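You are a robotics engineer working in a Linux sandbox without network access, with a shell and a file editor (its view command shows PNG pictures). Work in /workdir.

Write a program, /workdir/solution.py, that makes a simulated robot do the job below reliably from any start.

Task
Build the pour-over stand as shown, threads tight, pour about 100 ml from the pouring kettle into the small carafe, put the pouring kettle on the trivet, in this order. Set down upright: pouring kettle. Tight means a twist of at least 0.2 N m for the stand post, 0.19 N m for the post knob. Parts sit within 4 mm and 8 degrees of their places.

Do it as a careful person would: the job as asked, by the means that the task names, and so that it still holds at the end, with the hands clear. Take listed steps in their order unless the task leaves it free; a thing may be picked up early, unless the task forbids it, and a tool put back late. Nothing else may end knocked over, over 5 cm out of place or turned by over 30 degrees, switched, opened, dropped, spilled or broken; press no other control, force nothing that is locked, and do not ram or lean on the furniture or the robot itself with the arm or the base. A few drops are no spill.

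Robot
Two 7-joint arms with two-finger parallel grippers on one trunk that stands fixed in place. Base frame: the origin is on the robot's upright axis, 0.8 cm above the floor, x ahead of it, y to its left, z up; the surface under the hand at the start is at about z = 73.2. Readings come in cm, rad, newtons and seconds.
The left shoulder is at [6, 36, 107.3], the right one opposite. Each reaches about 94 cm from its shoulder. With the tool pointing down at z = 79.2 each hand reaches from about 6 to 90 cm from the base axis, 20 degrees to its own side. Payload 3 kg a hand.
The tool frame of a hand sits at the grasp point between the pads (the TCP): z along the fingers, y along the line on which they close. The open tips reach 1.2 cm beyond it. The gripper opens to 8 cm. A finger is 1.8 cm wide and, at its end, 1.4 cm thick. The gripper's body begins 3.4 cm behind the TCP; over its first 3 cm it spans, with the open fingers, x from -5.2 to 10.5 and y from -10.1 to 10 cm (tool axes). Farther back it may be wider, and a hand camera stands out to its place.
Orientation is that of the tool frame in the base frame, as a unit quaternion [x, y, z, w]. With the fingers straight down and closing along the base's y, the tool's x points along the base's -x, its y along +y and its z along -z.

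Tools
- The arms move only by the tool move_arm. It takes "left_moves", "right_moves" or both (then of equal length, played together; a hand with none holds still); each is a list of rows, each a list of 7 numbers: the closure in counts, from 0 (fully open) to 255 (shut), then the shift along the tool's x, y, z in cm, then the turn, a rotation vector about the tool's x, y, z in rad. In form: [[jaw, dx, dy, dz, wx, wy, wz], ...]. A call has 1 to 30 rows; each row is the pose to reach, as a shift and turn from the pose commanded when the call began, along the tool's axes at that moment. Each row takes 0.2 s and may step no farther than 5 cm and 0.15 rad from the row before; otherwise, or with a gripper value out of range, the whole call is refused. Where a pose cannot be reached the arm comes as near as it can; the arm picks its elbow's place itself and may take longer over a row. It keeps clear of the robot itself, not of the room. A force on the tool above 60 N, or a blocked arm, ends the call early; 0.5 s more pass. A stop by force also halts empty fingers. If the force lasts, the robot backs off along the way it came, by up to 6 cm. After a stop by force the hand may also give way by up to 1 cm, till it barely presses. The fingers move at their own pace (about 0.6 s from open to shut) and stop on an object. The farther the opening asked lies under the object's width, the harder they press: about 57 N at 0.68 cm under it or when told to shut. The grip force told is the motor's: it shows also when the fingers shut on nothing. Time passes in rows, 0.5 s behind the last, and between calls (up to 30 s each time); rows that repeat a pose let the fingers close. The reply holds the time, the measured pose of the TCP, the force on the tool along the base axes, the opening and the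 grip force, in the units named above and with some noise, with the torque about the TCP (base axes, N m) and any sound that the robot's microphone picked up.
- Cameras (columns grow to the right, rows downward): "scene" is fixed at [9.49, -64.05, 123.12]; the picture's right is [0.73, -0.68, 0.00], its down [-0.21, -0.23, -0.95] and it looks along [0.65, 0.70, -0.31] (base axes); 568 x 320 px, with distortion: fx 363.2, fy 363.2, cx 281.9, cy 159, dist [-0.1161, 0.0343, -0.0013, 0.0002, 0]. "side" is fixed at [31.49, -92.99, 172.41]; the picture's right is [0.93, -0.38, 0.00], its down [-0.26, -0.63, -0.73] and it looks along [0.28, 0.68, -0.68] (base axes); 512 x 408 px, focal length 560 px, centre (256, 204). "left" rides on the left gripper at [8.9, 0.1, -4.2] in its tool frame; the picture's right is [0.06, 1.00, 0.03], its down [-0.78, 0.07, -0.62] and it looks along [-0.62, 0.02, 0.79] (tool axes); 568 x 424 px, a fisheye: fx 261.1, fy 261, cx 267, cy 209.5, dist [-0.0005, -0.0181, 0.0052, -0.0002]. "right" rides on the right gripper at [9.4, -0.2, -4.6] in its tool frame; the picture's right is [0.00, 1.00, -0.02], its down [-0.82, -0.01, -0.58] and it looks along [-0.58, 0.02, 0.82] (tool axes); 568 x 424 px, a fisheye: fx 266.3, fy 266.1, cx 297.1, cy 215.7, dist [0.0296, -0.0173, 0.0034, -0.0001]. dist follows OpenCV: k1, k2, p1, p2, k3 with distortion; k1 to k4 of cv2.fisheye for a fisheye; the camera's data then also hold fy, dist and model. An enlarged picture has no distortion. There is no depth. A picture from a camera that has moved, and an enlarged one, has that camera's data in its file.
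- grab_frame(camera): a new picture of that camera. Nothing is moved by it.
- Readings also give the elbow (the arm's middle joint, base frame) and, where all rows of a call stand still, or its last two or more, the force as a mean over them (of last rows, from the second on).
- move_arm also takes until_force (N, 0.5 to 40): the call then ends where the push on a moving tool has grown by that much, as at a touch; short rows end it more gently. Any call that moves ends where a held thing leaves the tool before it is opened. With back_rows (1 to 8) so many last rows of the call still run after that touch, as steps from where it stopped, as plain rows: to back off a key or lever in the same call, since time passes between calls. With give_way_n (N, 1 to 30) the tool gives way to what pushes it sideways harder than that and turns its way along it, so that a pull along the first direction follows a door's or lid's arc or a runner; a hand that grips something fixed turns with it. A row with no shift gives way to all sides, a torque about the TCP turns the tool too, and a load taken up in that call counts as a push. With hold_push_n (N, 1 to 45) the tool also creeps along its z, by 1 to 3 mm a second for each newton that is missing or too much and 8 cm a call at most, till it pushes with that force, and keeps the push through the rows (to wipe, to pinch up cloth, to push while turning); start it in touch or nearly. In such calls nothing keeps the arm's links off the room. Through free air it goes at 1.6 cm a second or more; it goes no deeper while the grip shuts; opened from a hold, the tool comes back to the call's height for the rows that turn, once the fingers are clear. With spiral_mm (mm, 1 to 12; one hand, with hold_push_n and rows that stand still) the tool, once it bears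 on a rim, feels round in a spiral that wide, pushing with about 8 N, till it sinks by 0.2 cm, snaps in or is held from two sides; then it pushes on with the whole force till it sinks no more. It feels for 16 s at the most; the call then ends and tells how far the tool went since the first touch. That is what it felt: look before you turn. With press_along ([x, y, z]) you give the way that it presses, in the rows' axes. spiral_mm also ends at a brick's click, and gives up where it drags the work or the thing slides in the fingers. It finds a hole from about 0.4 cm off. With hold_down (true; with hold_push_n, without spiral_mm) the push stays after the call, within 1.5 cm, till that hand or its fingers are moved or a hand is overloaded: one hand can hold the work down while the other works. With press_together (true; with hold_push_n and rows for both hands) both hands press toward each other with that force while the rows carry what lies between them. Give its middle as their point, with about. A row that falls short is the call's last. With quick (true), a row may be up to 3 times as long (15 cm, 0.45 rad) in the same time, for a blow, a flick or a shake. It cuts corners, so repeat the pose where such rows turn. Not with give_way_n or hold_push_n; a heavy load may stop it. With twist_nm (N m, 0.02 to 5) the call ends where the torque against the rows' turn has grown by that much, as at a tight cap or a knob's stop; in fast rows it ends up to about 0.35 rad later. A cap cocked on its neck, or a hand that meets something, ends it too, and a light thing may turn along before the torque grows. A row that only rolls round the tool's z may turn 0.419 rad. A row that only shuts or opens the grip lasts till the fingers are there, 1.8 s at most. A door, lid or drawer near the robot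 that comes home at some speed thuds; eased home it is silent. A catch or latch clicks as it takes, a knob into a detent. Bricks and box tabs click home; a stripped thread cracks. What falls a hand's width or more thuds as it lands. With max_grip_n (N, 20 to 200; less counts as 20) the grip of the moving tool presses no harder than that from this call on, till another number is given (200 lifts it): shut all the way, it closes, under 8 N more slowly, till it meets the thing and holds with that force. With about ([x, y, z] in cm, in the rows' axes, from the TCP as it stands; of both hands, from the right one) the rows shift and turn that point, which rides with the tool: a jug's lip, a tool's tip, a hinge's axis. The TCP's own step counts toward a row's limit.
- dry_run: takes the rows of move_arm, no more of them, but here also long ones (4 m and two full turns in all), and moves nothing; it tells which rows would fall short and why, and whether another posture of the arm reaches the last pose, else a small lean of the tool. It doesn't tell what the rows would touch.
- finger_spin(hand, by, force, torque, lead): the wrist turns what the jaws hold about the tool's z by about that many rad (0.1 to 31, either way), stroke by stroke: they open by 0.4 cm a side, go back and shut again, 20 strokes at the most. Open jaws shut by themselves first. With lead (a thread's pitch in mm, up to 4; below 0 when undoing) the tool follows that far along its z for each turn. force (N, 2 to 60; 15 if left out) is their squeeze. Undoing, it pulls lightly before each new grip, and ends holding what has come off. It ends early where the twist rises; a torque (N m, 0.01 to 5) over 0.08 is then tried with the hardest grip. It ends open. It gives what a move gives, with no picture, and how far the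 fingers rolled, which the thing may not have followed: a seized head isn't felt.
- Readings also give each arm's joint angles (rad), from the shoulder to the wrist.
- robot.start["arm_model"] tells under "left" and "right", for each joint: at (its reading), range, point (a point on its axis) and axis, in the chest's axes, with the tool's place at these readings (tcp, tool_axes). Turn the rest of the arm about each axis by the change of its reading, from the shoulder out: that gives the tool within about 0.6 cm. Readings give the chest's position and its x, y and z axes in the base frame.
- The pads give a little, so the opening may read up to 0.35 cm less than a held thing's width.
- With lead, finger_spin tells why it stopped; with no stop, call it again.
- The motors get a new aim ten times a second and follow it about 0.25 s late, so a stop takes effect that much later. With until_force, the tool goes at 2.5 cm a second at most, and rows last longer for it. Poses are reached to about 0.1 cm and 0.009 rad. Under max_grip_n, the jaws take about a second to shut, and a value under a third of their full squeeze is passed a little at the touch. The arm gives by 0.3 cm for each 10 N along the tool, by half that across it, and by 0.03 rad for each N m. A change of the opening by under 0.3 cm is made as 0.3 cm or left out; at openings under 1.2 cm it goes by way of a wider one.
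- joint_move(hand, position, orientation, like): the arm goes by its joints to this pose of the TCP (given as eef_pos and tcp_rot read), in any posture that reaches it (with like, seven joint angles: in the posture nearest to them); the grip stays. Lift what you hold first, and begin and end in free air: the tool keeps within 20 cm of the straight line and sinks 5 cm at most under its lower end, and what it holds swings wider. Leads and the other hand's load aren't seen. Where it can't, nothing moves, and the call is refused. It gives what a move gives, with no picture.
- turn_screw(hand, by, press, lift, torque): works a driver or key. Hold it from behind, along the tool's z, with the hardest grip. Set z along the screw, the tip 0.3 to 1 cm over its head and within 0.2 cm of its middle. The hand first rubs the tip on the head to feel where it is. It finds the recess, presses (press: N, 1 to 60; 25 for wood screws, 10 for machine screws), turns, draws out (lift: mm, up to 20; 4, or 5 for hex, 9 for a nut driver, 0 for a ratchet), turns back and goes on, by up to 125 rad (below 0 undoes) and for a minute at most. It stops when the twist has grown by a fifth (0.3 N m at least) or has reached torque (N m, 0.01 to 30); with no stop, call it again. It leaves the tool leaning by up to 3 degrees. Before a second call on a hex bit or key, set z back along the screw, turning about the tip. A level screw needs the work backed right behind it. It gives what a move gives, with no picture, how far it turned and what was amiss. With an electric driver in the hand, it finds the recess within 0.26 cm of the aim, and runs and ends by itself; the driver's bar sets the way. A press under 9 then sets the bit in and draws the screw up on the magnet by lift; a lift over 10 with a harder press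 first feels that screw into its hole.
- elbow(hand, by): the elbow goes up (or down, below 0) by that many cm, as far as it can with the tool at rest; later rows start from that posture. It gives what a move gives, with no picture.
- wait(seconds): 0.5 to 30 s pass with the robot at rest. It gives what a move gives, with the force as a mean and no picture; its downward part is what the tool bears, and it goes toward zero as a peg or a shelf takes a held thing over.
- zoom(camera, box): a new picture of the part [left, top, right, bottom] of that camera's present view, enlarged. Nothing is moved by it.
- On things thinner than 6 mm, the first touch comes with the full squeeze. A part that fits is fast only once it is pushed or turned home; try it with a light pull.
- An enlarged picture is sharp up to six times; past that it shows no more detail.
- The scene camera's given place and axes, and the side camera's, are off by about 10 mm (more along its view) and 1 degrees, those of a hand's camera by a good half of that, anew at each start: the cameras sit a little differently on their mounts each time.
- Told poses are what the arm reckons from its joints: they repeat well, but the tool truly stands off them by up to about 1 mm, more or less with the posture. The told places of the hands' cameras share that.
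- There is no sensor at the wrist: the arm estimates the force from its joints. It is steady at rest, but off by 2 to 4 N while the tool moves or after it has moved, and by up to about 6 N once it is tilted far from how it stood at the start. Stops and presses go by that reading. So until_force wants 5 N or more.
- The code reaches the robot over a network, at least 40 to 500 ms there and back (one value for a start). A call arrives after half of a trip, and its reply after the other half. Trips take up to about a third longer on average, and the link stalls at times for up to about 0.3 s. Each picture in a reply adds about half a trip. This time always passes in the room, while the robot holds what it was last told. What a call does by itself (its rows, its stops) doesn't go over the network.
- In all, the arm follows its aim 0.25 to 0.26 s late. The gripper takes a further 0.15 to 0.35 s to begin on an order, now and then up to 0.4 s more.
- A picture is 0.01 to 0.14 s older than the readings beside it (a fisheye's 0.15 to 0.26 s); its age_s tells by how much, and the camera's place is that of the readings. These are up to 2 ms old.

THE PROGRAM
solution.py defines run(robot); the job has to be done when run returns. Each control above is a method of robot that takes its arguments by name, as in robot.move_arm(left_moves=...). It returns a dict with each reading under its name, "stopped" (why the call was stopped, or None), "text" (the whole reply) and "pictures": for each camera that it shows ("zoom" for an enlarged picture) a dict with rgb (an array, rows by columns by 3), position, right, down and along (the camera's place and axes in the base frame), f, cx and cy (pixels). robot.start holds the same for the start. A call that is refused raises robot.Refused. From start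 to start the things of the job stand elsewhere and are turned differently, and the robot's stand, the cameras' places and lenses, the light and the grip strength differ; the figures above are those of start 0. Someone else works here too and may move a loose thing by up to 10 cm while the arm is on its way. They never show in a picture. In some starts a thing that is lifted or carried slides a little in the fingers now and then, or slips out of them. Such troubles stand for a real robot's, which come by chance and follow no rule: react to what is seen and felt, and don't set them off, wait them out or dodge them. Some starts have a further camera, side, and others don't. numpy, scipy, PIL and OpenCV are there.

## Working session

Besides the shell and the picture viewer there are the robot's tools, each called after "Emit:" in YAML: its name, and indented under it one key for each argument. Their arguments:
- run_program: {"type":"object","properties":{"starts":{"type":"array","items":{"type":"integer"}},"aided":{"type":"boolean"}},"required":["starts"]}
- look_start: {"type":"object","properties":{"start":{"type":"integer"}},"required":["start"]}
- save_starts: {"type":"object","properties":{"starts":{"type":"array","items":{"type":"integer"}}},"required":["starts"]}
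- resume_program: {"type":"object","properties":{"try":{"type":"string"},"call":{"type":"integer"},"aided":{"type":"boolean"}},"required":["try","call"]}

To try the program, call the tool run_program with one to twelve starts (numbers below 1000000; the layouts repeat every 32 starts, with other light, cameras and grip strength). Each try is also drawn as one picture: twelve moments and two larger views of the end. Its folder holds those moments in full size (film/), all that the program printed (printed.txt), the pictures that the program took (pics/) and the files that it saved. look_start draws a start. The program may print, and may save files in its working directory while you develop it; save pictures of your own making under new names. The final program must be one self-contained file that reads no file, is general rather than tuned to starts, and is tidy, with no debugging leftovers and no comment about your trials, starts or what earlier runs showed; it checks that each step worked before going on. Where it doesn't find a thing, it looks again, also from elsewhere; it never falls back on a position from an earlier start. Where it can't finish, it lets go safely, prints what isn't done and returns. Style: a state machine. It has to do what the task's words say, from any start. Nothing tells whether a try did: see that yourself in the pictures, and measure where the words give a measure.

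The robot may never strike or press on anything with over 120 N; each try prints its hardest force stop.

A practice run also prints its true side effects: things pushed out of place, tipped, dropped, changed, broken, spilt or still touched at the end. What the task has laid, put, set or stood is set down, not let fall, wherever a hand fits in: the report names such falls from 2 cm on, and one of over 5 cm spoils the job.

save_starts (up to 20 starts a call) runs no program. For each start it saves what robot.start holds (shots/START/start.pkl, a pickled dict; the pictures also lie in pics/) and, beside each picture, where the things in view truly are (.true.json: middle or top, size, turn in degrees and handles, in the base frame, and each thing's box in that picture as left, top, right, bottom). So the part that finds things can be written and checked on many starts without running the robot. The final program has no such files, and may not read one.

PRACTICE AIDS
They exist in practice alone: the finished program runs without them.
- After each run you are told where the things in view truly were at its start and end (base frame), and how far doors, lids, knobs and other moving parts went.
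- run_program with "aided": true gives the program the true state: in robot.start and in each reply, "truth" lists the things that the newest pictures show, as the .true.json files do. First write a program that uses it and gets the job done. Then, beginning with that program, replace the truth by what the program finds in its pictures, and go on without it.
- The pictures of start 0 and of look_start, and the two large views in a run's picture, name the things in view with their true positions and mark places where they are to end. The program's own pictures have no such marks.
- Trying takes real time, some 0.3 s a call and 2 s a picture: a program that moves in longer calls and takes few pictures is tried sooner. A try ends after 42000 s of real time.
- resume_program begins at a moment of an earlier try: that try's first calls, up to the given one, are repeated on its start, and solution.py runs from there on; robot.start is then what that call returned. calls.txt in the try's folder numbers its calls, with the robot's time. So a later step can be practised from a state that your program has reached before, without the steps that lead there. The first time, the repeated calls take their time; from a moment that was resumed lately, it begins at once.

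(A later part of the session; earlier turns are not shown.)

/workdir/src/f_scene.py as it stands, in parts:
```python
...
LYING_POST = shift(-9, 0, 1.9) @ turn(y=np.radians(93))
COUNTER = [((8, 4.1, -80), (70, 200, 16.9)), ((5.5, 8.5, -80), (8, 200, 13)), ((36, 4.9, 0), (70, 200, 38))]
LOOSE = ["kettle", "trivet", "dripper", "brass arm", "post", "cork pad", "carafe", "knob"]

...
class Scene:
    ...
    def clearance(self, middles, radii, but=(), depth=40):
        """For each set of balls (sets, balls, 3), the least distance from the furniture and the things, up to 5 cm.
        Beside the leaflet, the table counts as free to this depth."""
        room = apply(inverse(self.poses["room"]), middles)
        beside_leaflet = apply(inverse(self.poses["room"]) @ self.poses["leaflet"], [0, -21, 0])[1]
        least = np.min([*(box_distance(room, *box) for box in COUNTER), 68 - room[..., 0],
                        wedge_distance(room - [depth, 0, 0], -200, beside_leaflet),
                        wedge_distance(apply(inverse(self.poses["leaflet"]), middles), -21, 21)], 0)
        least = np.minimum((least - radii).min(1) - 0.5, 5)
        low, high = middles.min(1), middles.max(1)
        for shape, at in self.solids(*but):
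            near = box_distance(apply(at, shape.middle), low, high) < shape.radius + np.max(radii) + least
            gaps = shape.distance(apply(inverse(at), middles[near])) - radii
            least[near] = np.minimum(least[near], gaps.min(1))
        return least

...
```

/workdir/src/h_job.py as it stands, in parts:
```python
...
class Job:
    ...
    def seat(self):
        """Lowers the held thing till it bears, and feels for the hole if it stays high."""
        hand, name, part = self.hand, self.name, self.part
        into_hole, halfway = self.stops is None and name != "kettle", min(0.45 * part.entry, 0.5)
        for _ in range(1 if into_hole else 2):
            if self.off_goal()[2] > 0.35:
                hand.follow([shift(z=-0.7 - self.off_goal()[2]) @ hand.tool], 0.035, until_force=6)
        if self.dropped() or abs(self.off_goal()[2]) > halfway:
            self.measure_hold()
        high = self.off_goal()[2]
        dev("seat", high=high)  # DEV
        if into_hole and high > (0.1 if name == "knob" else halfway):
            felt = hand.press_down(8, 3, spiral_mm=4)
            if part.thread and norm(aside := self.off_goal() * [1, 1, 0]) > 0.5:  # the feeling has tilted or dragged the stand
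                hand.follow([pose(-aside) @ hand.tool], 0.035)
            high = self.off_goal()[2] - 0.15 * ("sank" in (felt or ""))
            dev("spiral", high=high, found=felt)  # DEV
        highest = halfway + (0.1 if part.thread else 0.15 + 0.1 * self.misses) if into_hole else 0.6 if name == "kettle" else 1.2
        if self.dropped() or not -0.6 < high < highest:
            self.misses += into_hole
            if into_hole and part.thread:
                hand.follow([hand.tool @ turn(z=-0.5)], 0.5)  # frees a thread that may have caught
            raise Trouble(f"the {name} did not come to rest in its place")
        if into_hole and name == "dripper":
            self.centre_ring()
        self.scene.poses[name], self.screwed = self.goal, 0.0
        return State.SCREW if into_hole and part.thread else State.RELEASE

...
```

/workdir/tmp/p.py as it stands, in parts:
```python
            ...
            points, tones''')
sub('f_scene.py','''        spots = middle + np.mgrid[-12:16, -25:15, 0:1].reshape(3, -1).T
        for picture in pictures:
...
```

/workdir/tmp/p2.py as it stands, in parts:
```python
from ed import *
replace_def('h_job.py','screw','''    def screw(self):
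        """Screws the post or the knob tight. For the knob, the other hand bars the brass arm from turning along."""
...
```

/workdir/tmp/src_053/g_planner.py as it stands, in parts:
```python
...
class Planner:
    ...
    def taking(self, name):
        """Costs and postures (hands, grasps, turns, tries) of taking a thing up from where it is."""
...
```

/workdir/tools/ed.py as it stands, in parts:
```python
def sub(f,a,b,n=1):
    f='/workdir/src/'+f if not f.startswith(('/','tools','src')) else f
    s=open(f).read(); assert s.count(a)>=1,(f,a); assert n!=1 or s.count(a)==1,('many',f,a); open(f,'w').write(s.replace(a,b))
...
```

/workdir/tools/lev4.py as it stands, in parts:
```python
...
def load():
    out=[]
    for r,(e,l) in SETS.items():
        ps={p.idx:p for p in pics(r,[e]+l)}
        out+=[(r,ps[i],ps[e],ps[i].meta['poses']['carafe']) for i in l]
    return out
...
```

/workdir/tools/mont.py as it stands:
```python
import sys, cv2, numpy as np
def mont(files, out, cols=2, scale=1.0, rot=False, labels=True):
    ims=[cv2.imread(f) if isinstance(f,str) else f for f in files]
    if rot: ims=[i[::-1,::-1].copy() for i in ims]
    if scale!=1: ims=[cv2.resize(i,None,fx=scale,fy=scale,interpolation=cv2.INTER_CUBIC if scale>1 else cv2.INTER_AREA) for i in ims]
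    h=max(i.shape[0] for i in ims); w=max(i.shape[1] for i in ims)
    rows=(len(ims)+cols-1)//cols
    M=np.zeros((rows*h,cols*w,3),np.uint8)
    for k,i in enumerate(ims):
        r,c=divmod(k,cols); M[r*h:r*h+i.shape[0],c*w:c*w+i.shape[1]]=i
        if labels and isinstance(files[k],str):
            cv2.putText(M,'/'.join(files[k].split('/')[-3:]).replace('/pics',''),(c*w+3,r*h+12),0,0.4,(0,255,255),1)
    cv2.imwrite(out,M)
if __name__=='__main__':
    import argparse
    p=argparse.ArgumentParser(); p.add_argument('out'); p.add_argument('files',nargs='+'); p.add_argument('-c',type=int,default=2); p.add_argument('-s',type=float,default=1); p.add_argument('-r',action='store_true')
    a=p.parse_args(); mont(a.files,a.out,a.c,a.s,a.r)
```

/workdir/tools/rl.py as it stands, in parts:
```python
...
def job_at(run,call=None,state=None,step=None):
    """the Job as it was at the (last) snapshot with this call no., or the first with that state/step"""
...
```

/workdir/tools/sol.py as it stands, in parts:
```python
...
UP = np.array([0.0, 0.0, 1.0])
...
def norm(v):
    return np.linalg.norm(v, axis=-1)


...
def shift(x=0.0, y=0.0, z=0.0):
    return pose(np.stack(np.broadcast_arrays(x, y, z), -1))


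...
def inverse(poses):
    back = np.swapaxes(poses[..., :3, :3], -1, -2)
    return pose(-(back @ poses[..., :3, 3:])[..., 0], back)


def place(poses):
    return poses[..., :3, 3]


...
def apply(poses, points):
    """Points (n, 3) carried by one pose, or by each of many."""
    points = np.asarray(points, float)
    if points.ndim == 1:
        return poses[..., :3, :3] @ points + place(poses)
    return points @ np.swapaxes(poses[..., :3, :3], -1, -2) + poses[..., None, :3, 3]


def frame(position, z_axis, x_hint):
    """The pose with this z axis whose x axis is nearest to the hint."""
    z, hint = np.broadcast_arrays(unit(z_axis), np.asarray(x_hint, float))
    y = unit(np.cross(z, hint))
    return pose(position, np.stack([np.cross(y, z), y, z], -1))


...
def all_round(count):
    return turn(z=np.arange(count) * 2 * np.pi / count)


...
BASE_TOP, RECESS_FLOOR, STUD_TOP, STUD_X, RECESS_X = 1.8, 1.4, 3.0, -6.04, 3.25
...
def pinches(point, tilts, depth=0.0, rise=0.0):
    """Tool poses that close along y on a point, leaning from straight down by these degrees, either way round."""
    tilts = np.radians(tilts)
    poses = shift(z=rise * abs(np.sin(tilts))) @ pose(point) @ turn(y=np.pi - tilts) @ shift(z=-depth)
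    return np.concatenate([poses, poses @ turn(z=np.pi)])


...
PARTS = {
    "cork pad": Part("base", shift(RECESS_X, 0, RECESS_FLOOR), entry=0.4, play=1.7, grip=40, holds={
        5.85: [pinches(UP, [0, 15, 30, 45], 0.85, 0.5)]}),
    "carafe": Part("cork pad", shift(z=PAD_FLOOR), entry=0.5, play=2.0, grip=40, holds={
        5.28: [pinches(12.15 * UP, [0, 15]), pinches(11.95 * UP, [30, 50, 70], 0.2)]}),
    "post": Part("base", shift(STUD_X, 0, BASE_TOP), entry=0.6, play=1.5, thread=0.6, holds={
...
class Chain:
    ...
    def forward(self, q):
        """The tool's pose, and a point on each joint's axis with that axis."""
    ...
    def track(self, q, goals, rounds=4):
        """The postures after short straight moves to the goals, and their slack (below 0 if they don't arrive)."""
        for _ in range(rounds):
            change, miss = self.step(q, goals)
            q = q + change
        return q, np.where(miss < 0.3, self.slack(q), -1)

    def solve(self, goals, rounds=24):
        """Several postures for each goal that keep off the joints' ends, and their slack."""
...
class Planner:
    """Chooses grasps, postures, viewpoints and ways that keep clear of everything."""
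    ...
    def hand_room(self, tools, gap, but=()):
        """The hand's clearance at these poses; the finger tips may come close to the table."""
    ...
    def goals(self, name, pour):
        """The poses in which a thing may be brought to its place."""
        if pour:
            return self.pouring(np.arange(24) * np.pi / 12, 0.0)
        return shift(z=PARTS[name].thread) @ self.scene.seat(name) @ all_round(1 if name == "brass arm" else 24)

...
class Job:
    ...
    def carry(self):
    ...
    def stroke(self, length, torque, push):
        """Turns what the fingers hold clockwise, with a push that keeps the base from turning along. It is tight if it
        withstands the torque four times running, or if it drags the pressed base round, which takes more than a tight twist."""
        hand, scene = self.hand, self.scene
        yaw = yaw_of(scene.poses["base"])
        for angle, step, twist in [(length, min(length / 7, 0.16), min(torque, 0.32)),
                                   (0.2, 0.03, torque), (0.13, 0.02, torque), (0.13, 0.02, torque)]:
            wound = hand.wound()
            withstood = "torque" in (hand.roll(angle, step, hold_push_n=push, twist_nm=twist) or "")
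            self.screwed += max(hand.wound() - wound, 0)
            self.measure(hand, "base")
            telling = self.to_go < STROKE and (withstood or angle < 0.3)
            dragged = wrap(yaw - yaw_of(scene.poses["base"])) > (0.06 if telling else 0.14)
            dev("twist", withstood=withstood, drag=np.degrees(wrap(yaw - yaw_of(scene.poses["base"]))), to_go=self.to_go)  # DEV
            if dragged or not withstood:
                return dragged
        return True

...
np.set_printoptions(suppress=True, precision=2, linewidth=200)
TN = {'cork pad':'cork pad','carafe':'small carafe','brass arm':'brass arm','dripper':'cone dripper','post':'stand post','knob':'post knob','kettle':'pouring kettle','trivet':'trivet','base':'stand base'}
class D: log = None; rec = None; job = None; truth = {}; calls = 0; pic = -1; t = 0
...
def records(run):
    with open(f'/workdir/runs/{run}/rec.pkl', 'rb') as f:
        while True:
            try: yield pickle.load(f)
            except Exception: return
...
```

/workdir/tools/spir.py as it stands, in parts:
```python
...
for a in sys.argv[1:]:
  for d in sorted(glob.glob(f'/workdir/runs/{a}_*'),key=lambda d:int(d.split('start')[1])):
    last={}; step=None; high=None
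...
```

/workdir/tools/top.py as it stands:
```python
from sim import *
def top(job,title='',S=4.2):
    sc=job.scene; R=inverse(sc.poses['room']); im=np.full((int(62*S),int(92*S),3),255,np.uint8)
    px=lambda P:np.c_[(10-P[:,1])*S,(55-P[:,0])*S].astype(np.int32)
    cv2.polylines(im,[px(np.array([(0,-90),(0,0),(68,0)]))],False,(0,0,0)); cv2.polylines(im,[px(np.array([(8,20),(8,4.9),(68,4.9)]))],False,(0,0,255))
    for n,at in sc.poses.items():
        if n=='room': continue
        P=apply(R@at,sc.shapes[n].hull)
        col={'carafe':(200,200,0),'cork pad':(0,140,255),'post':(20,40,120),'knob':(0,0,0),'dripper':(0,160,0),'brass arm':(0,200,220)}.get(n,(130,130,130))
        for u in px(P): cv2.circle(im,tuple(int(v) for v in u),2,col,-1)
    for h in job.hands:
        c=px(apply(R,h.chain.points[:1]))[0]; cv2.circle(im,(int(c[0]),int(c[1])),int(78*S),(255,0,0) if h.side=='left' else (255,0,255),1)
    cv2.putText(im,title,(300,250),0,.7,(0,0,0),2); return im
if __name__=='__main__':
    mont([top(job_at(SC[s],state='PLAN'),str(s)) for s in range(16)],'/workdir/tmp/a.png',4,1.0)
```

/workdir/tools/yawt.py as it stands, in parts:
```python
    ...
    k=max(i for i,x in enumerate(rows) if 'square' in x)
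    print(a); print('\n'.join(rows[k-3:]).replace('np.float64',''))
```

View /workdir/tmp/a.png

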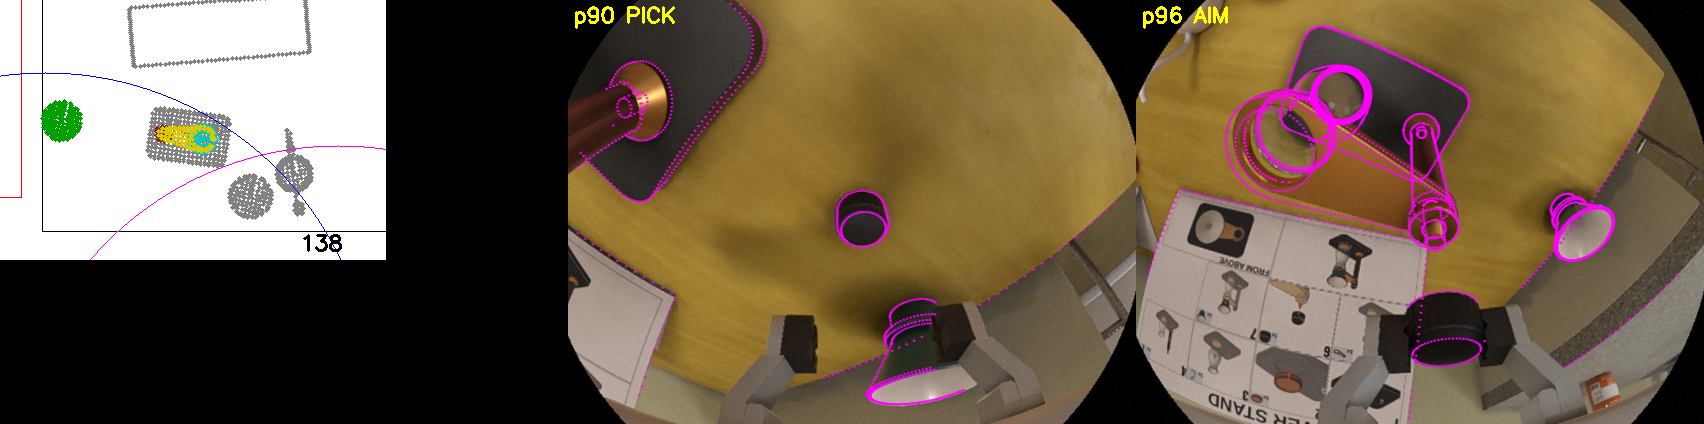

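```bash
cd /workdir && sed -n 316,360p src/g_planner.py; ls runs/059_start138 runs/059_start138/film | head -40; python - <<'E'
import cv2,glob,numpy as np
a=cv2.imread('/workdir/start0/pics/000_scene.png'); b=cv2.imread('/workdir/start0/pics/000_side.png')
f=sorted(glob.glob('/workdir/runs/059_start138/film/*'))
c=cv2.imread(f[6]); print(c.shape)
H=480; cv2.imwrite('/workdir/tmp/a.png',np.hstack([cv2.resize(i,(int(i.shape[1]*H/i.shape[0]),H)) for i in (a,c)]))
E
```

```text
    def route(self, hand, goal):
        """Postures that lead to the goal posture by straight moves of the joints, through free air."""
        chain, ends = hand.chain, np.array([hand.q, goal])
        tools = chain.forward(ends)[0]
        inward = unit(([25, 0, 0] + 0.5 * chain.points[0] - place(tools)) * [1, 1, 0])
        nodes = [ends, [(turned, -0.3, 0, 1.8, 0, 1.5, ends[:, 6].mean()) for turned in (-0.5, 0, 0.5)]]
        for offset in (UP + 0.1 * inward, UP + inward, 0.3 * UP + inward, 0.5 * UP - tools[:, :3, 2]):
            q = ends
            for far in (6, 13, 20, 28):
                q, slack = chain.track(q, pose(unit(offset) * far) @ tools, 5)
                nodes.append(q[slack > 0.03])
        nodes.append(np.linspace(*ends, 60) + self.chance.normal(0, 0.4, (60, 7)))
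        nodes = np.concatenate(nodes)

        def room(q):
            poses = chain.forward(q)[0]
            least = np.minimum(self.hand_room(poses, hand.gap), self.arm_room(hand, q))
            return np.minimum(least, self.load_room(hand.held, poses @ hand.hold)) if hand.held else least

        def risk(a, b):
            length = abs(a - b) @ [70, 70, 50, 55, 25, 25, 12] + 1e-6
            q = a + (b - a) * np.linspace(0, 1, int(length / 3) + 3)[:, None]
            if room(q[2::4]).min() < -1:
                return np.inf
            free, low = room(q), ramp(chain.forward(q)[0][:, 2, 3] - self.scene.table, 16, 8)
            if free.min() < min(1.0, free[0] - 0.1, free[-1] - 0.1):
                return np.inf
            return length * np.mean(0.12 * np.maximum(3.5 - free, 0) ** 2 + 0.1 * low)

        nodes = nodes[(room(nodes) > 1.0) & (chain.slack(nodes) > 0.03) | (np.arange(len(nodes)) < 2)]
        cost, known = 1.2 + 2 * norm(nodes[:, None] - nodes), set()
        while True:
            before = csgraph.dijkstra(cost, indices=0, return_predecessors=True)[1]
            if before[1] < 0:
                raise Trouble(f"no free way was found for the {hand.side} arm")
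            path = [1]
            while path[0]:
                path.insert(0, before[path[0]])
            unknown = [(a, b) for a, b in zip(path, path[1:]) if (a, b) not in known]
            if not unknown:
                return nodes[path]
            for a, b in unknown:
                cost[a, b] += risk(nodes[a], nodes[b])
                known.add((a, b))
runs/059_start138:
calls.txt
film
film.png
log.txt
pics
printed.txt
rec.pkl
solution.py

runs/059_start138/film:
00_0s.png
01_36s.png
02_83s.png
03_108s.png
04_160s.png
05_225s.png
06_312s.png
07_432s.png
08_596s.png
09_705s.png
10_824s.png
11_936s.png
(400, 640, 3)
```

View /workdir/tmp/a.png

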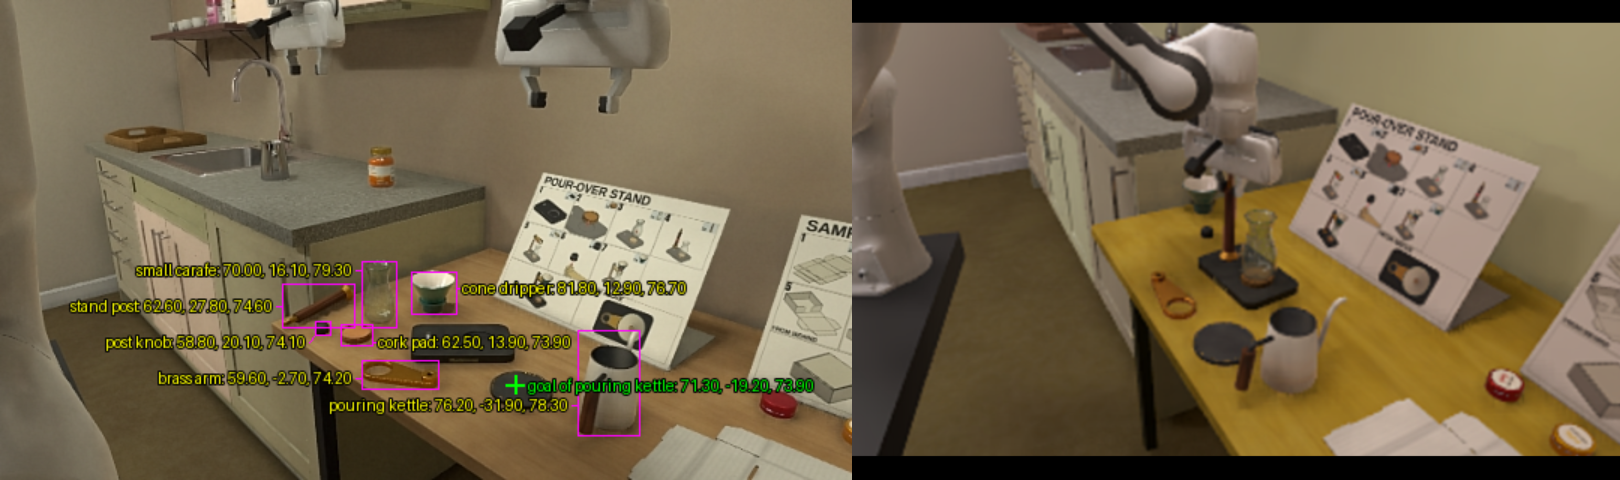

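```bash
cd /workdir/tools && cat > ../tmp/t4.py <<'E'
import sys,json; sys.path.insert(0,'/workdir/tools')
from top import *
c=json.load(open('/workdir/start0/pics/000_scene.json')); im=cv2.imread('/workdir/start0/pics/000_scene.png')
room=job_at('059:128',state='PLAN').scene.poses['room']
big=cv2.resize(im[:140,150:400],None,fx=4,fy=4,interpolation=cv2.INTER_CUBIC)
def px(P):
    L=apply(inverse(frame(c['position'],c['along'],c['right']))@room,P)
    u=cv2.projectPoints(L,np.zeros(3),np.zeros(3),np.array([[c['f'],0,c['cx']],[0,c['f'],c['cy']],[0,0,1.]]),np.array(c['dist']))[0][:,0]
    return ((u-[150,0])*4).astype(np.int32)
cv2.polylines(big,[px([(70,4.9,71),(36,4.9,71),(36,65,71)]),px([(70,4.1,16.9),(8,4.1,16.9)])],False,(255,0,255),1)
cv2.imwrite('/workdir/tmp/a.png',big)
job=job_at('059:138',call=299); P=job.planner; h=job.hand
def route(hand,goal):
    print('goal',goal); 
    for k in range(4):
        r=Planner.route(P,hand,goal); print(np.round(place(hand.chain.forward(r)[0])).tolist())
    ends=np.array([hand.q,goal]); q=ends
    for far in (6,13,20,28):
        q,s=hand.chain.track(q,shift(z=far)@hand.chain.forward(ends)[0],5); print(far,s,q)
    raise SystemExit
P.route=route; job.make_way=lambda h:0; job.carry()
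E
python ../tmp/t4.py
```

```text
goal [ 0.18  0.51 -0.01  1.56  0.01  1.07  1.07]
[[70.0, 36.0, 79.0], [70.0, 36.0, 99.0], [74.0, 24.0, 99.0]]
[[70.0, 36.0, 79.0], [70.0, 36.0, 99.0], [74.0, 24.0, 99.0]]
[[70.0, 36.0, 79.0], [70.0, 36.0, 99.0], [74.0, 24.0, 99.0]]
[[70.0, 36.0, 79.0], [73.0, 51.0, 119.0], [74.0, 24.0, 99.0]]
6 [1.05 0.87] [[ 0.03  0.55 -0.04  1.88  0.04  0.7   1.02]
 [ 0.18  0.47 -0.01  1.47  0.01  1.2   1.07]]
13 [1.05 0.73] [[ 0.04  0.43 -0.04  1.87  0.03  0.84  1.03]
 [ 0.18  0.45 -0.01  1.33  0.01  1.37  1.07]]
20 [1.04 0.49] [[ 0.04  0.34 -0.05  1.82  0.02  0.98  1.03]
 [ 0.18  0.48 -0.01  1.09  0.01  1.56  1.07]]
28 [ 1.04 -1.  ] [[ 0.04  0.27 -0.05  1.71  0.02  1.16  1.04]
 [ 0.18  0.82 -0.01  0.3   0.01  2.02  1.07]]
```

View /workdir/tmp/a.png

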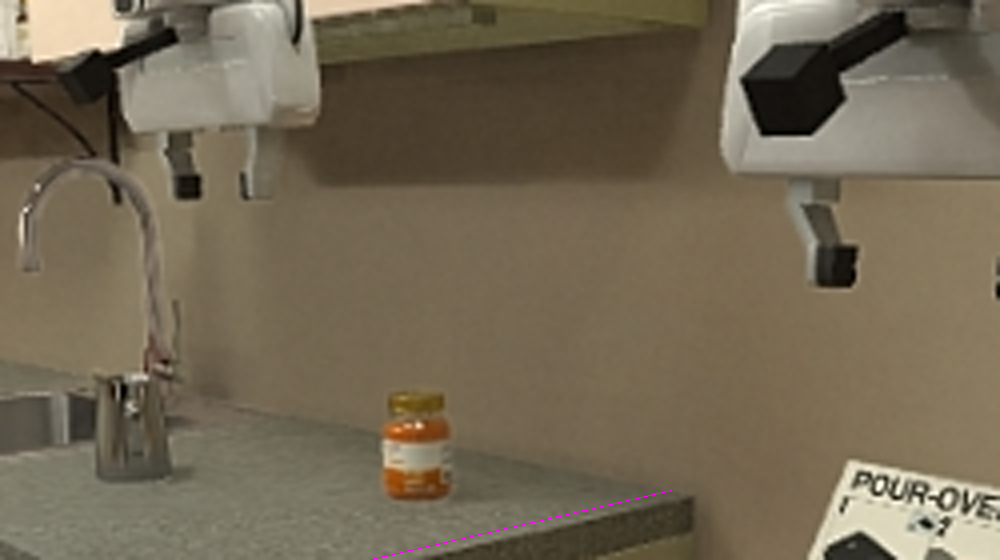

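```bash
cd /workdir && PYTHONPATH=tools python - <<'E'
from ed import *
sub('f_scene.py','''COUNTER = [((8, 4.1, -80), (70, 200, 16.9)), ((5.5, 8.5, -80), (8, 200, 13)), ((36, 4.9, 0), (70, 200, 38))]
''','''FURNITURE = {"counter": ((8, 4.1, -80), (70, 200, 16.9)), "its handles": ((5.5, 8.5, -80), (8, 200, 13)),
             "things on it": ((36, 4.9, 0), (70, 200, 60)), "wall cabinet": ((31, 3, 60), (70, 200, 200))}
''')
sub('f_scene.py','for box in COUNTER)','for box in FURNITURE.values())')
sub('g_planner.py','''        cost, known = 1.2 + 2 * norm(nodes[:, None] - nodes), set()
''','''        spots = place(chain.forward(nodes)[0])
        cost, known = 1.2 + 2 * norm(nodes[:, None] - nodes) + 0.04 * norm(spots[:, None] - spots), set()
''')
sub('h_job.py',''' if into_hole else 0.6 if name == "kettle" else 1.2''',''' if into_hole else 1.2''')
E
python tools/build.py dev
cd tools; cat > ../tmp/t4.py <<'E'
import sys,json; sys.path.insert(0,'/workdir/tools')
from top import *
seen={}
for d in sorted(glob.glob('/workdir/runs/05[279]_*')):
    got={}
    for r in records(os.path.basename(d)):
        if r[0]=='pic':
            for k,v in r[2]['truth'].items():
                if k not in TN.values() and 'sample box' not in k: got[k]=v['centre']
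            if 'room' in r[2]['poses']: room=r[2]['poses']['room']
    for k,v in got.items(): seen.setdefault(k,[]).append(apply(inverse(room),v))
for k,v in seen.items(): print(k,len(v),np.round(np.min(v,0)),np.round(np.max(v,0)))
a=job_at('059:16',state='PLAN',step='knob'); b=job_at('059:20',call=None); 
mont([top(job_at('059:16',state='PLAN'),'16 start'),top(a,'16'),top(job_at('059:20',state='PLAN'),'20 start'),top(b,'20')],'/workdir/tmp/a.png',4,1.0)
print(apply(inverse(a.scene.poses['room']),place(a.scene.poses['knob'])), a.planner.taking('knob')[0].min())
print(place(b.scene.poses['cork pad']), b.planner.taking('cork pad')[0].min())
E
python ../tmp/t4.py
```

```text
2104 lines
lid 21 [46. 15. 27.] [59. 25. 27.]
orange marmalade jar 22 [46. 15. 22.] [59. 25. 22.]
pour-over stand leaflet 32 [ 40. -48.  13.] [ 53. -25.  14.]
sample tin 22 [ 34. -85.   1.] [ 41. -75.   1.]
[ 4.37 -1.69 -0.  ] 1.486803851733036
[95.17 -6.17 73.25] inf
```

View /workdir/tmp/a.png

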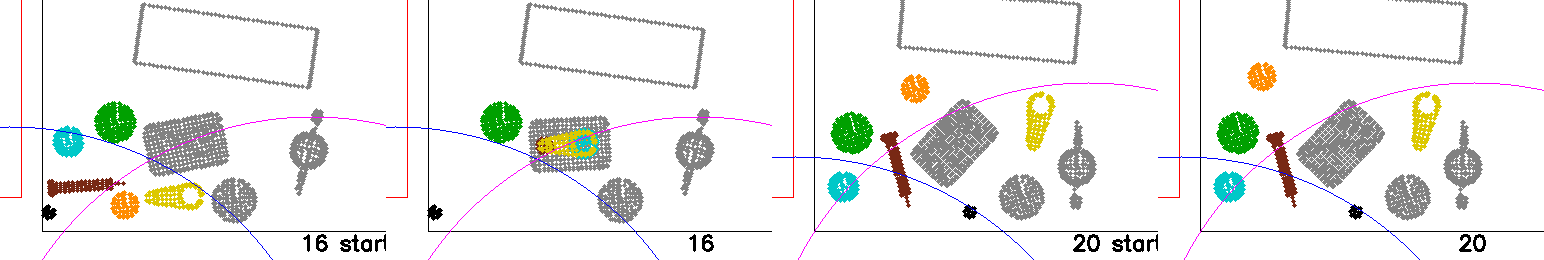

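```bash
cd /workdir/tools && cat sim.py | head -70; cat > ../tmp/t4.py <<'E'
import sys,json; sys.path.insert(0,'/workdir/tools')
from top import *
a=job_at('059:16',state='PLAN',step='knob'); P=a.planner; sc=a.scene
print(a.hands[1].chain.low,a.hands[1].chain.high)
print(a.hands[1].chain.points)
for h in a.hands:
  for up in (0,2,3,4.3,5.5,7):
    T=shift(z=up)@P.goals('knob',False)@PARTS['knob'].grasps[0]
    q,s=h.chain.solve(T); print(h.side,up,'%.2f'%s.max(),q.reshape(-1,7)[s.argmax()])
b=job_at('059:20',call=None); h=b.hands[1]
for tilt in (30,45,55,65,75):
    T=(b.scene.poses['cork pad']@all_round(24))[:,None]@pinches(UP,[tilt],0.85,0.5); T=T.reshape(-1,4,4)
    q,s=h.chain.solve(T); room=b.planner.hand_room(T,7.5,['cork pad']); s=s.max(1)
    print(tilt,[(i,round(s[i],2),round(room[i],2)) for i in np.flatnonzero(s>-0.2)])
E
python ../tmp/t4.py | sed 's/np.float64//g;s/np.int64//g' | cut -c1-420
```

```text
"""sim.py [starts]: runs the state machine on kinematics alone (no vision), from surveyed scenes"""
from rl import *
SC={s:f'034:{s}' for s in (0,1,2,3,4,5,6,7,9,11,12)}; SC.update({14:'035:14',15:'035:15',10:'028',8:'036:8',13:'036:13'})
def mock(job,out):
    def swing(h,a,q): h.t+=abs(q-h.q).max()*3+.5; h.q,h.tool=q.copy(),h.chain.forward(q[None])[0][0]
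    def follow(h,way,pace,**o):
        if 'until_force' in o and h.held: way=[shift(z=0.7)@way[-1]]
        a=h.tool
        for b in way:
            far,ang=apart(a,b)
            for s in np.linspace(0,1,int(far/2+ang/.1)+2)[1:]:
                q,sl=h.chain.track(h.q[None],blend(a,b,s)[None])
                if sl[0]<0: out.append(f'[SLACK {job.state.name} {sl[0]:.2f}]')
                h.q=q[0]
            a=b
        h.tool=a.copy()
    def grip(h,o,f=200): h.gap=o if o else (job.width if h is job.hand else 0)
    Hand.swing,Hand.follow,Hand.grip=swing,follow,grip
    Hand.stay=lambda h,n,**o:None; Hand.look=lambda h,p=None:None
    def stroke(t,p,n): h=job.hand; h.follow([h.tool@turn(z=(1.3*len(job.todo)%4-h.wound())/2)],1); return True
    job.stroke=stroke; Hand.roll=lambda *a:None; Hand.reading=lambda h,n:h.reply.get(f"{h.side}_{n}")
    for h in job.hands: h.t=0
    job.measure=job.measure_hold=job.check_surroundings=job.square_arm=lambda *a:0
    job.check=job.step_done
    def pour():
        hand,helper,scene=job.hand,job.helper,job.scene; helper.grip(8)
        job.travel(helper,*job.planner.level_view(helper,yaw_of(job.goal))); out.append('view%.1f'%job.planner.last_cost)
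        job.tip(MOST_TILT); r=job.planner.arm_room(hand,hand.q[None])[0]
        if r<1.5: out.append('[ARMS %.1f]'%r)
        job.tip(0.); return job.step_done()
    job.pour=pour
def simulate(job,first='cork pad'):
    out=[]; mock(job,out); job.todo=list(STEPS)[list(STEPS).index(first):]; job.scene=job.planner.scene=job.scene.foreseen(first.replace('water','kettle')); job.troubles=0; job.stops=None; t=time.process_time()
    while job.state is not State.END:
        st=job.state
        try: job.state=getattr(job,st.name.lower())()
        except Trouble as e: out.append(f'TROUBLE {st.name}: {e}'); break
        if st is State.PLAN and job.state is State.PICK: out.append('%s:%s%s%.1f'%(job.name[:4],job.hand.side[0].upper(),'v'*(job.stops is not None),job.planner.last_cost))
        if st is State.SCREW and job.name=='knob': out.append('stop%.1f'%job.planner.last_cost)
    return ' '.join(out)+' | swing %.0f cpu %.0f'%(sum(h.t for h in job.hands),time.process_time()-t)
if __name__=='__main__':
    from multiprocessing import Pool
    first=[a for a in sys.argv[1:] if not a.isdigit()]
    def one(s): return f'{s} '+simulate(job_at(SC[s],state='PLAN'),*first)
    with Pool(2) as p:
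        for l in p.imap(one,[int(v) for v in sys.argv[1:] if v.isdigit()] or range(16)): print(l,flush=True)
[-2.86 -1.73 -2.86  0.1  -2.86 -0.58 -3.65] [2.86 1.73 2.86 3.04 2.86 3.12 2.08]
[[  6.02 -35.99 107.3 ]
 [  6.02 -35.99 107.3 ]
 [ -4.98 -37.12 136.9 ]
 [  2.62 -35.69 139.78]
 [ 41.28 -28.86 138.85]
 [ 41.28 -28.86 138.85]
 [ 49.98 -27.38 128.17]]
left 0 -1.00 [ 0.48  1.39  0.04  0.12 -0.04  1.63 -1.07]
left 2 -1.00 [ 0.48  1.34  0.04  0.16 -0.04  1.64 -1.07]
left 3 -1.00 [ 0.48  1.32  0.04  0.18 -0.04  1.64 -1.07]
left 4.3 -1.00 [ 0.48  1.3   0.03  0.17 -0.03  1.66 -1.07]
left 5.5 -1.00 [ 0.48  1.29  0.03  0.17 -0.03  1.68 -1.07]
left 7 -1.00 [ 0.48  1.28  0.03  0.16 -0.03  1.71 -1.07]
right 0 0.11 [ 0.44  1.06  0.02  0.71 -0.01  1.36 -2.71]
right 2 0.04 [ 0.44  1.07  0.02  0.64 -0.01  1.42 -2.71]
right 3 -0.01 [ 0.44  1.09  0.01  0.59 -0.01  1.46 -2.71]
right 4.3 -0.13 [ 0.44  1.14  0.01  0.47 -0.01  1.53 -2.71]
right 5.5 -1.00 [ 0.56  1.1  -0.37  0.55  0.33  1.53  1.92]
right 7 -1.00 [ 0.53  1.15 -0.36  0.4   0.33  1.61  1.94]
30 []
45 []
55 []
65 []
75 []
```

```bash
cd /workdir/tools && cat > twists.py <<'E'
"""twists.py RUN...: end of the post's screwing: to_go:drag (W = withstood)"""
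from rl import *
for a in sys.argv[1:]:
  for d in sorted(glob.glob(f'/workdir/runs/{a}_*'),key=lambda d:int(d.split('start')[1])):
    out=[]; step=None; y=[]; grip=0; sh=None; P=[]
    for r in records(os.path.basename(d)):
        if r[0]=='pic':
            step=r[2]['step']; T=r[2]['truth']
            if step==['post'] and r[2]['state'] in('SCREW','CHECK') and 'stand base' in T:
                key=[x for x in T['stand base'] if 'turn' in x or 'yaw' in x][0]; y.append(T['stand base'][key])
                if sh is None: s=apply(r[2]['poses']['base'],[STUD_X,0,0]); sh=min(norm(s[:2]-[6,36]),norm(s[:2]-[6,-36]))
        if r[0]=='call' and 'twist_nm' in r[2]: grip=max(r[3]['left_grasp_force'],r[3]['right_grasp_force'])
        if r[0]=='dev' and step==['post'] and r[1]=='twist' and r[2]['to_go']<2.3: out.append('%.1f%s%.0f'%(r[2]['to_go'],'W' if r[2]['withstood'] else ':',r[2]['drag']))
        if r[0]=='dev' and step==['post'] and r[1]=='stroke' and out: out.append('|')
    if y: print(a,d.split('start')[1],'reach %.1f grip %.0f turned %.0f'%(sh,grip,y[-1]-y[0]),' '.join(out).replace(' |','|').replace('-0 ','0 ').replace('-0|','0|'))
E
python twists.py 053 057 059
```

```text
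053 72 reach 72.1 grip 42 turned -2 2.2:0| 2.0:0| 1.8:0| 1.7W0 1.6:0| 1.4:0| 1.3W0 1.2:0| 1.0:0| 0.8:0| 0.5:0| 0.4W0 0.3W0 0.3W0 0.2W0|
053 76 reach 74.6 grip 39 turned 0 2.3:0| 2.0:0| 1.8:0| 1.6:0| 1.6W0 1.4:0| 1.3W0 1.1:0| 1.0W0 0.9:0| 0.8W0 0.7W0 0.6:0| 0.5W0 0.5W0 0.4W0 0.4W0|
053 77 reach 75.2 grip 52 turned 0 2.3:0| 2.1:0| 1.9:0| 1.7W0 1.6W0 1.6W0 1.6W0|
053 78 reach 77.5 grip 38 turned -6 2.2:1| 2.0:0| 1.8:0| 1.6:1| 1.5W0 1.3:1| 1.3W0 1.1:1| 1.1W0 1.1W2 1.0W3 1.0W3|
053 79 reach 75.6 grip 50 turned -1 2.2:0| 2.0:0| 1.8:0| 1.6W0 1.6W0 1.6W0 1.6W0|
053 96 reach 72.8 grip 41 turned -1 2.3:0| 2.1:0| 1.9:0| 1.7:0| 1.6W0 1.4:0| 1.2:0| 1.2W0 1.0:0| 1.0W0 0.8:0| 0.8W0 0.6:0| 0.5W0 0.4:0| 0.3W0 0.3W0 0.2W0 0.1:0| 0.1W0 -0.1:0| -0.4W0 -0.5W0 -0.5W0 -0.5W0|
053 98 reach 74.9 grip 40 turned 0 2.2:0| 2.0:0| 1.8:0| 1.7W0 1.6W0 1.5:0| 1.5W0 1.4W0 1.4W0 1.3:0| 1.3W0 1.3W0 1.2W0 1.2W0|
053 99 reach 68.3 grip 60 turned 0 2.1:0| 1.9:0| 1.9W0 1.7:0| 1.7W0 1.7W0 1.7W0 1.7W0|
053 100 reach 78.0 grip 48 turned -1 2.3:1| 2.1:0| 1.9:0| 1.7:0| 1.5:0| 1.3W0 1.3W0 1.3W0 1.3W0|
053 101 reach 69.0 grip 32 turned 0 2.1:0| 1.9:0| 1.7:0| 1.5W0 1.4:0| 1.2:0| 1.0:0| 0.8:0| 0.8W0 0.7W0 0.6:0| 0.5W0 0.3:0| -0.0W0 -0.1W0 -0.2:0| -0.5W0 -0.6W0 -0.7:0| -1.0W0 -1.0W0 -1.1:0| -1.2W0 -1.3W0 -1.4:0| -1.5W-1 -1.7:0| -2.0W0 -2.0W0 -2.0W0 -2.0W0|
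057 102 reach 76.6 grip 58 turned -1 2.2:0| 2.0:0| 1.8:0| 1.7W0 1.5W0 1.5W0 1.5W0|
057 103 reach 67.5 grip 50 turned 0 2.3:0| 2.1:0| 1.9:0| 1.8W0 1.8W0 1.8W0 1.8W0|
057 104 reach 72.4 grip 58 turned 1 2.2:0| 2.2W0 2.0:0| 1.8:0| 1.8W0 1.6:0| 1.6W0 1.6W0 1.6W0 1.5W0|
057 105 reach 72.5 grip 59 turned 0 2.2:0| 2.0:0| 1.8:0| 1.7W0 1.5:1| 1.4W-1 1.2:-1| 1.0:0| 1.0W0 0.9W0 0.9W0 0.8:0| 0.7W0 0.7W0 0.6:0| 0.5W0 0.4:0| 0.3W0 0.3W0 0.1:0| 0.1W0 0.0W0 -0.1:0| -0.1W0 -0.3:0| -0.4W0 -0.6:0| -0.6W0 -0.6W0 -0.7W0 -0.7W0|
057 106 reach 66.3 grip 35 turned 0 2.1:0| 1.9:0| 1.7W0 1.5:0| 1.3:0| 1.1:0| 0.9:0| 0.7:0| 0.5:0| 0.3:0| 0.1:0| -0.5W0 -0.7:0| -1.2W0 -1.2W0 -1.2W0 -1.3W0|
057 107 reach 64.7 grip 35 turned 0 2.2:0| 2.0:0| 1.8:0| 1.8W0 1.6:0| 1.6W0 1.6W0 1.5W0 1.5W0|
057 108 reach 74.6 grip 41 turned 0 2.3:0| 2.1:0| 1.9:0| 1.7:0| 1.5W0 1.5W1 1.4:0| 1.4W0 1.3W0 1.3W0 1.3W1|
057 109 reach 75.3 grip 58 turned -5 2.3:0| 2.1:0| 1.9:0| 1.7:0| 1.5W0 1.5W0 1.4:1| 1.3W0 1.1:1| 1.1W0 0.9:0| 0.9W0 0.9W1 0.9W1 0.8W2|
057 110 reach 77.4 grip 51 turned 0 2.1:0| 1.9:0| 1.7:0| 1.5:0| 1.4W0 1.4W0 1.4W0 1.4W0|
057 111 reach 75.6 grip 48 turned 1 2.3:0| 2.1:0| 1.9:0| 1.7:0| 1.5:0| 1.3W0 1.3W0 1.3W0 1.3W0|
059 16 reach 79.2 grip 61 turned -6 2.2:0| 1.9:0| 1.7:0| 1.5:0| 1.3:0| 1.1W0 1.0W2 1.0W3 0.9W4|
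059 17 reach 65.4 grip 49 turned 0 2.2:0| 2.0:0| 1.9W0 1.7:0| 1.5:0| 1.3W0 1.2W0 1.1:0| 0.9:0| 0.7:0| 0.7W0 0.5:0| 0.5W0 0.3:0| 0.3W0 0.1:0| -0.1W0 -0.2W0 -0.2W0 -0.2W0|
059 18 reach 68.4 grip 59 turned 0 2.1:0| 1.9:0| 1.9W0 1.8W0 1.8W0 1.7:0| 1.6W0 1.6W0 1.6W0 1.6W0|
059 19 reach 74.9 grip 64 turned 0 2.3:0| 2.1:0| 1.9:0| 1.7W0 1.6W0 1.6W0 1.6W0|
059 21 reach 76.7 grip 40 turned 0 2.2:0| 2.0:0| 1.8:0| 1.6:0| 1.4W0 1.3W0 1.2:0| 1.2W0 1.1W0 1.1W0 1.1W0|
059 128 reach 72.8 grip 56 turned -1 2.2:0| 2.0:0| 1.8:0| 1.8W0 1.6W0 1.6W0 1.6W0|
059 129 reach 74.0 grip 42 turned 0 2.1:1| 1.9:-1| 1.7:0| 1.5:0| 1.5W0 1.3:0| 1.3W0 1.2W0 1.2W0 1.1:0| 1.0W0 1.0W0 0.9W0 0.8:0| 0.7W0 0.7W0 0.7W0 0.5:0| 0.3:0| 0.3W0 0.2W0 0.2W0 0.1:0| 0.0W0 -0.2:0| -0.6W1 -0.6W1 -0.6W1 -0.6W1|
059 130 reach 75.6 grip 58 turned -6 2.1:0| 1.9:1| 1.7:0| 1.5:0| 1.4W0 1.3W2 1.3W4|
059 138 reach 66.3 grip 34 turned -13 2.1:0| 1.9:0| 1.7:0| 1.7W0 1.5:1| 1.5W0 1.3:1| 1.3W0 1.1:1| 1.0W1 1.0W1 0.9:2| 0.8W1 0.7W2 0.6:3| 0.5W1 0.4W2 0.4W3 0.4W3|
```

```bash
cd /workdir
for s in 19 129; do grep -n -B6 -A12 "^Trouble" runs/059_start$s/log.txt | cut -c1-150; echo; done
```

```text
68-RELEASE ['post'] left via call 113 t 179.3 cpu 25 cost 1.1
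69-PLAN ['post'] left via call 115 t 184.2 cpu 25 cost 1.1
70-PICK ['post'] left  call 115 t 184.2 cpu 27 cost 1.7
71-    measure p44 post by=[-0.11  0.05 -0.  ] like=1.41 err=[-0.07  0.01 -0.11]
72-    measure p45 post by=[ 0.02 -0.02 -0.  ] like=1.41 err=[-0.04 -0.02 -0.11]
73-LIFT ['post'] left  call 125 t 202.8 cpu 27 cost 1.7
74:Trouble in LIFT: the post has left the fingers
75-RECOVER ['post'] left  call 126 t 205.3 cpu 27 cost 1.7
76-SEARCH ['post'] left  call 128 t 209.3 cpu 27 cost 1.7
77-    search p47 post merit=[1.43 0.54 0.53]
78-SEARCH ['post'] left  call 138 t 224.8 cpu 30 cost 0.9
79-PLAN ['post'] left  call 138 t 224.8 cpu 30 cost 0.9
80-PICK ['post'] left  call 138 t 224.8 cpu 32 cost 1.6
81-    measure p49 post by=[-0.07 -0.04 -0.  ] like=1.4 err=[-0.04 -0.01 -0.11]
82-    measure p50 post by=[ 0.02 -0.02 -0.  ] like=1.39 err=[-0.02 -0.03 -0.11]
83-LIFT ['post'] left  call 149 t 246.7 cpu 32 cost 1.6
84-    hold p51 post by=[ 0.   -0.    0.02] rot=[ 0.02 -0.02  0.  ] like=1.4 err=[-0.06 -0.06 -0.08]
85-CARRY ['post'] left  call 151 t 249.2 cpu 32 cost 1.6
86-AIM ['post'] left  call 154 t 255.6 cpu 33 cost 0.8

25-    hold p23 cork pad by=[0. 0. 0.] rot=[-0.01 -0.02 -0.  ] like=1.23
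26-    aim p23 miss=[ 0.03 -0.07]
27-    hold p24 cork pad by=[ 0.  0. -0.] rot=[-0.    0.01  0.  ] like=1.22
28-    aim p24 miss=[-0.01 -0.03]
29-SEAT ['cork pad'] left  call 61 t 80.3 cpu 15 cost 1.0
30-    ! move_arm  stopped in row 8 (left hand): the held thing left the tool; the commanded pose is now the measured one {}
31:Trouble in SEAT: the cork pad has left the fingers
32-RECOVER ['cork pad'] left  call 62 t 82.5 cpu 15 cost 1.0
33-SEARCH ['cork pad'] left  call 64 t 85.7 cpu 15 cost 1.0
34-    search p26 cork pad merit=[1.44 1.42]
35-SEARCH ['cork pad'] left  call 72 t 96.5 cpu 16 cost 0.8
36-PLAN ['cork pad'] left  call 72 t 96.5 cpu 16 cost 0.8
37-CHECK ['cork pad'] left  call 72 t 96.5 cpu 16 cost 0.8
38-    measure p27 base by=[ 0.04 -0.07 -0.  ] like=1.39 err=[-0.   -0.06 -0.  ]
39-    check p27 cork pad off=[-0.2   0.12  0.16] rot=[-0.16 -0.29  0.24] like=1.18 err=[-0.2  -0.02  0.16]
40-PLAN ['carafe'] left  call 75 t 98.9 cpu 17 cost 0.8
41-PICK ['carafe'] left  call 75 t 98.9 cpu 17 cost 2.2
42-    measure p29 carafe by=[0.04 0.17 0.  ] like=1.79 err=[-0.02  0.06 -0.07]
43-    measure p30 carafe by=[ 0.   -0.03  0.  ] like=1.78 err=[-0.01  0.03 -0.07]
```

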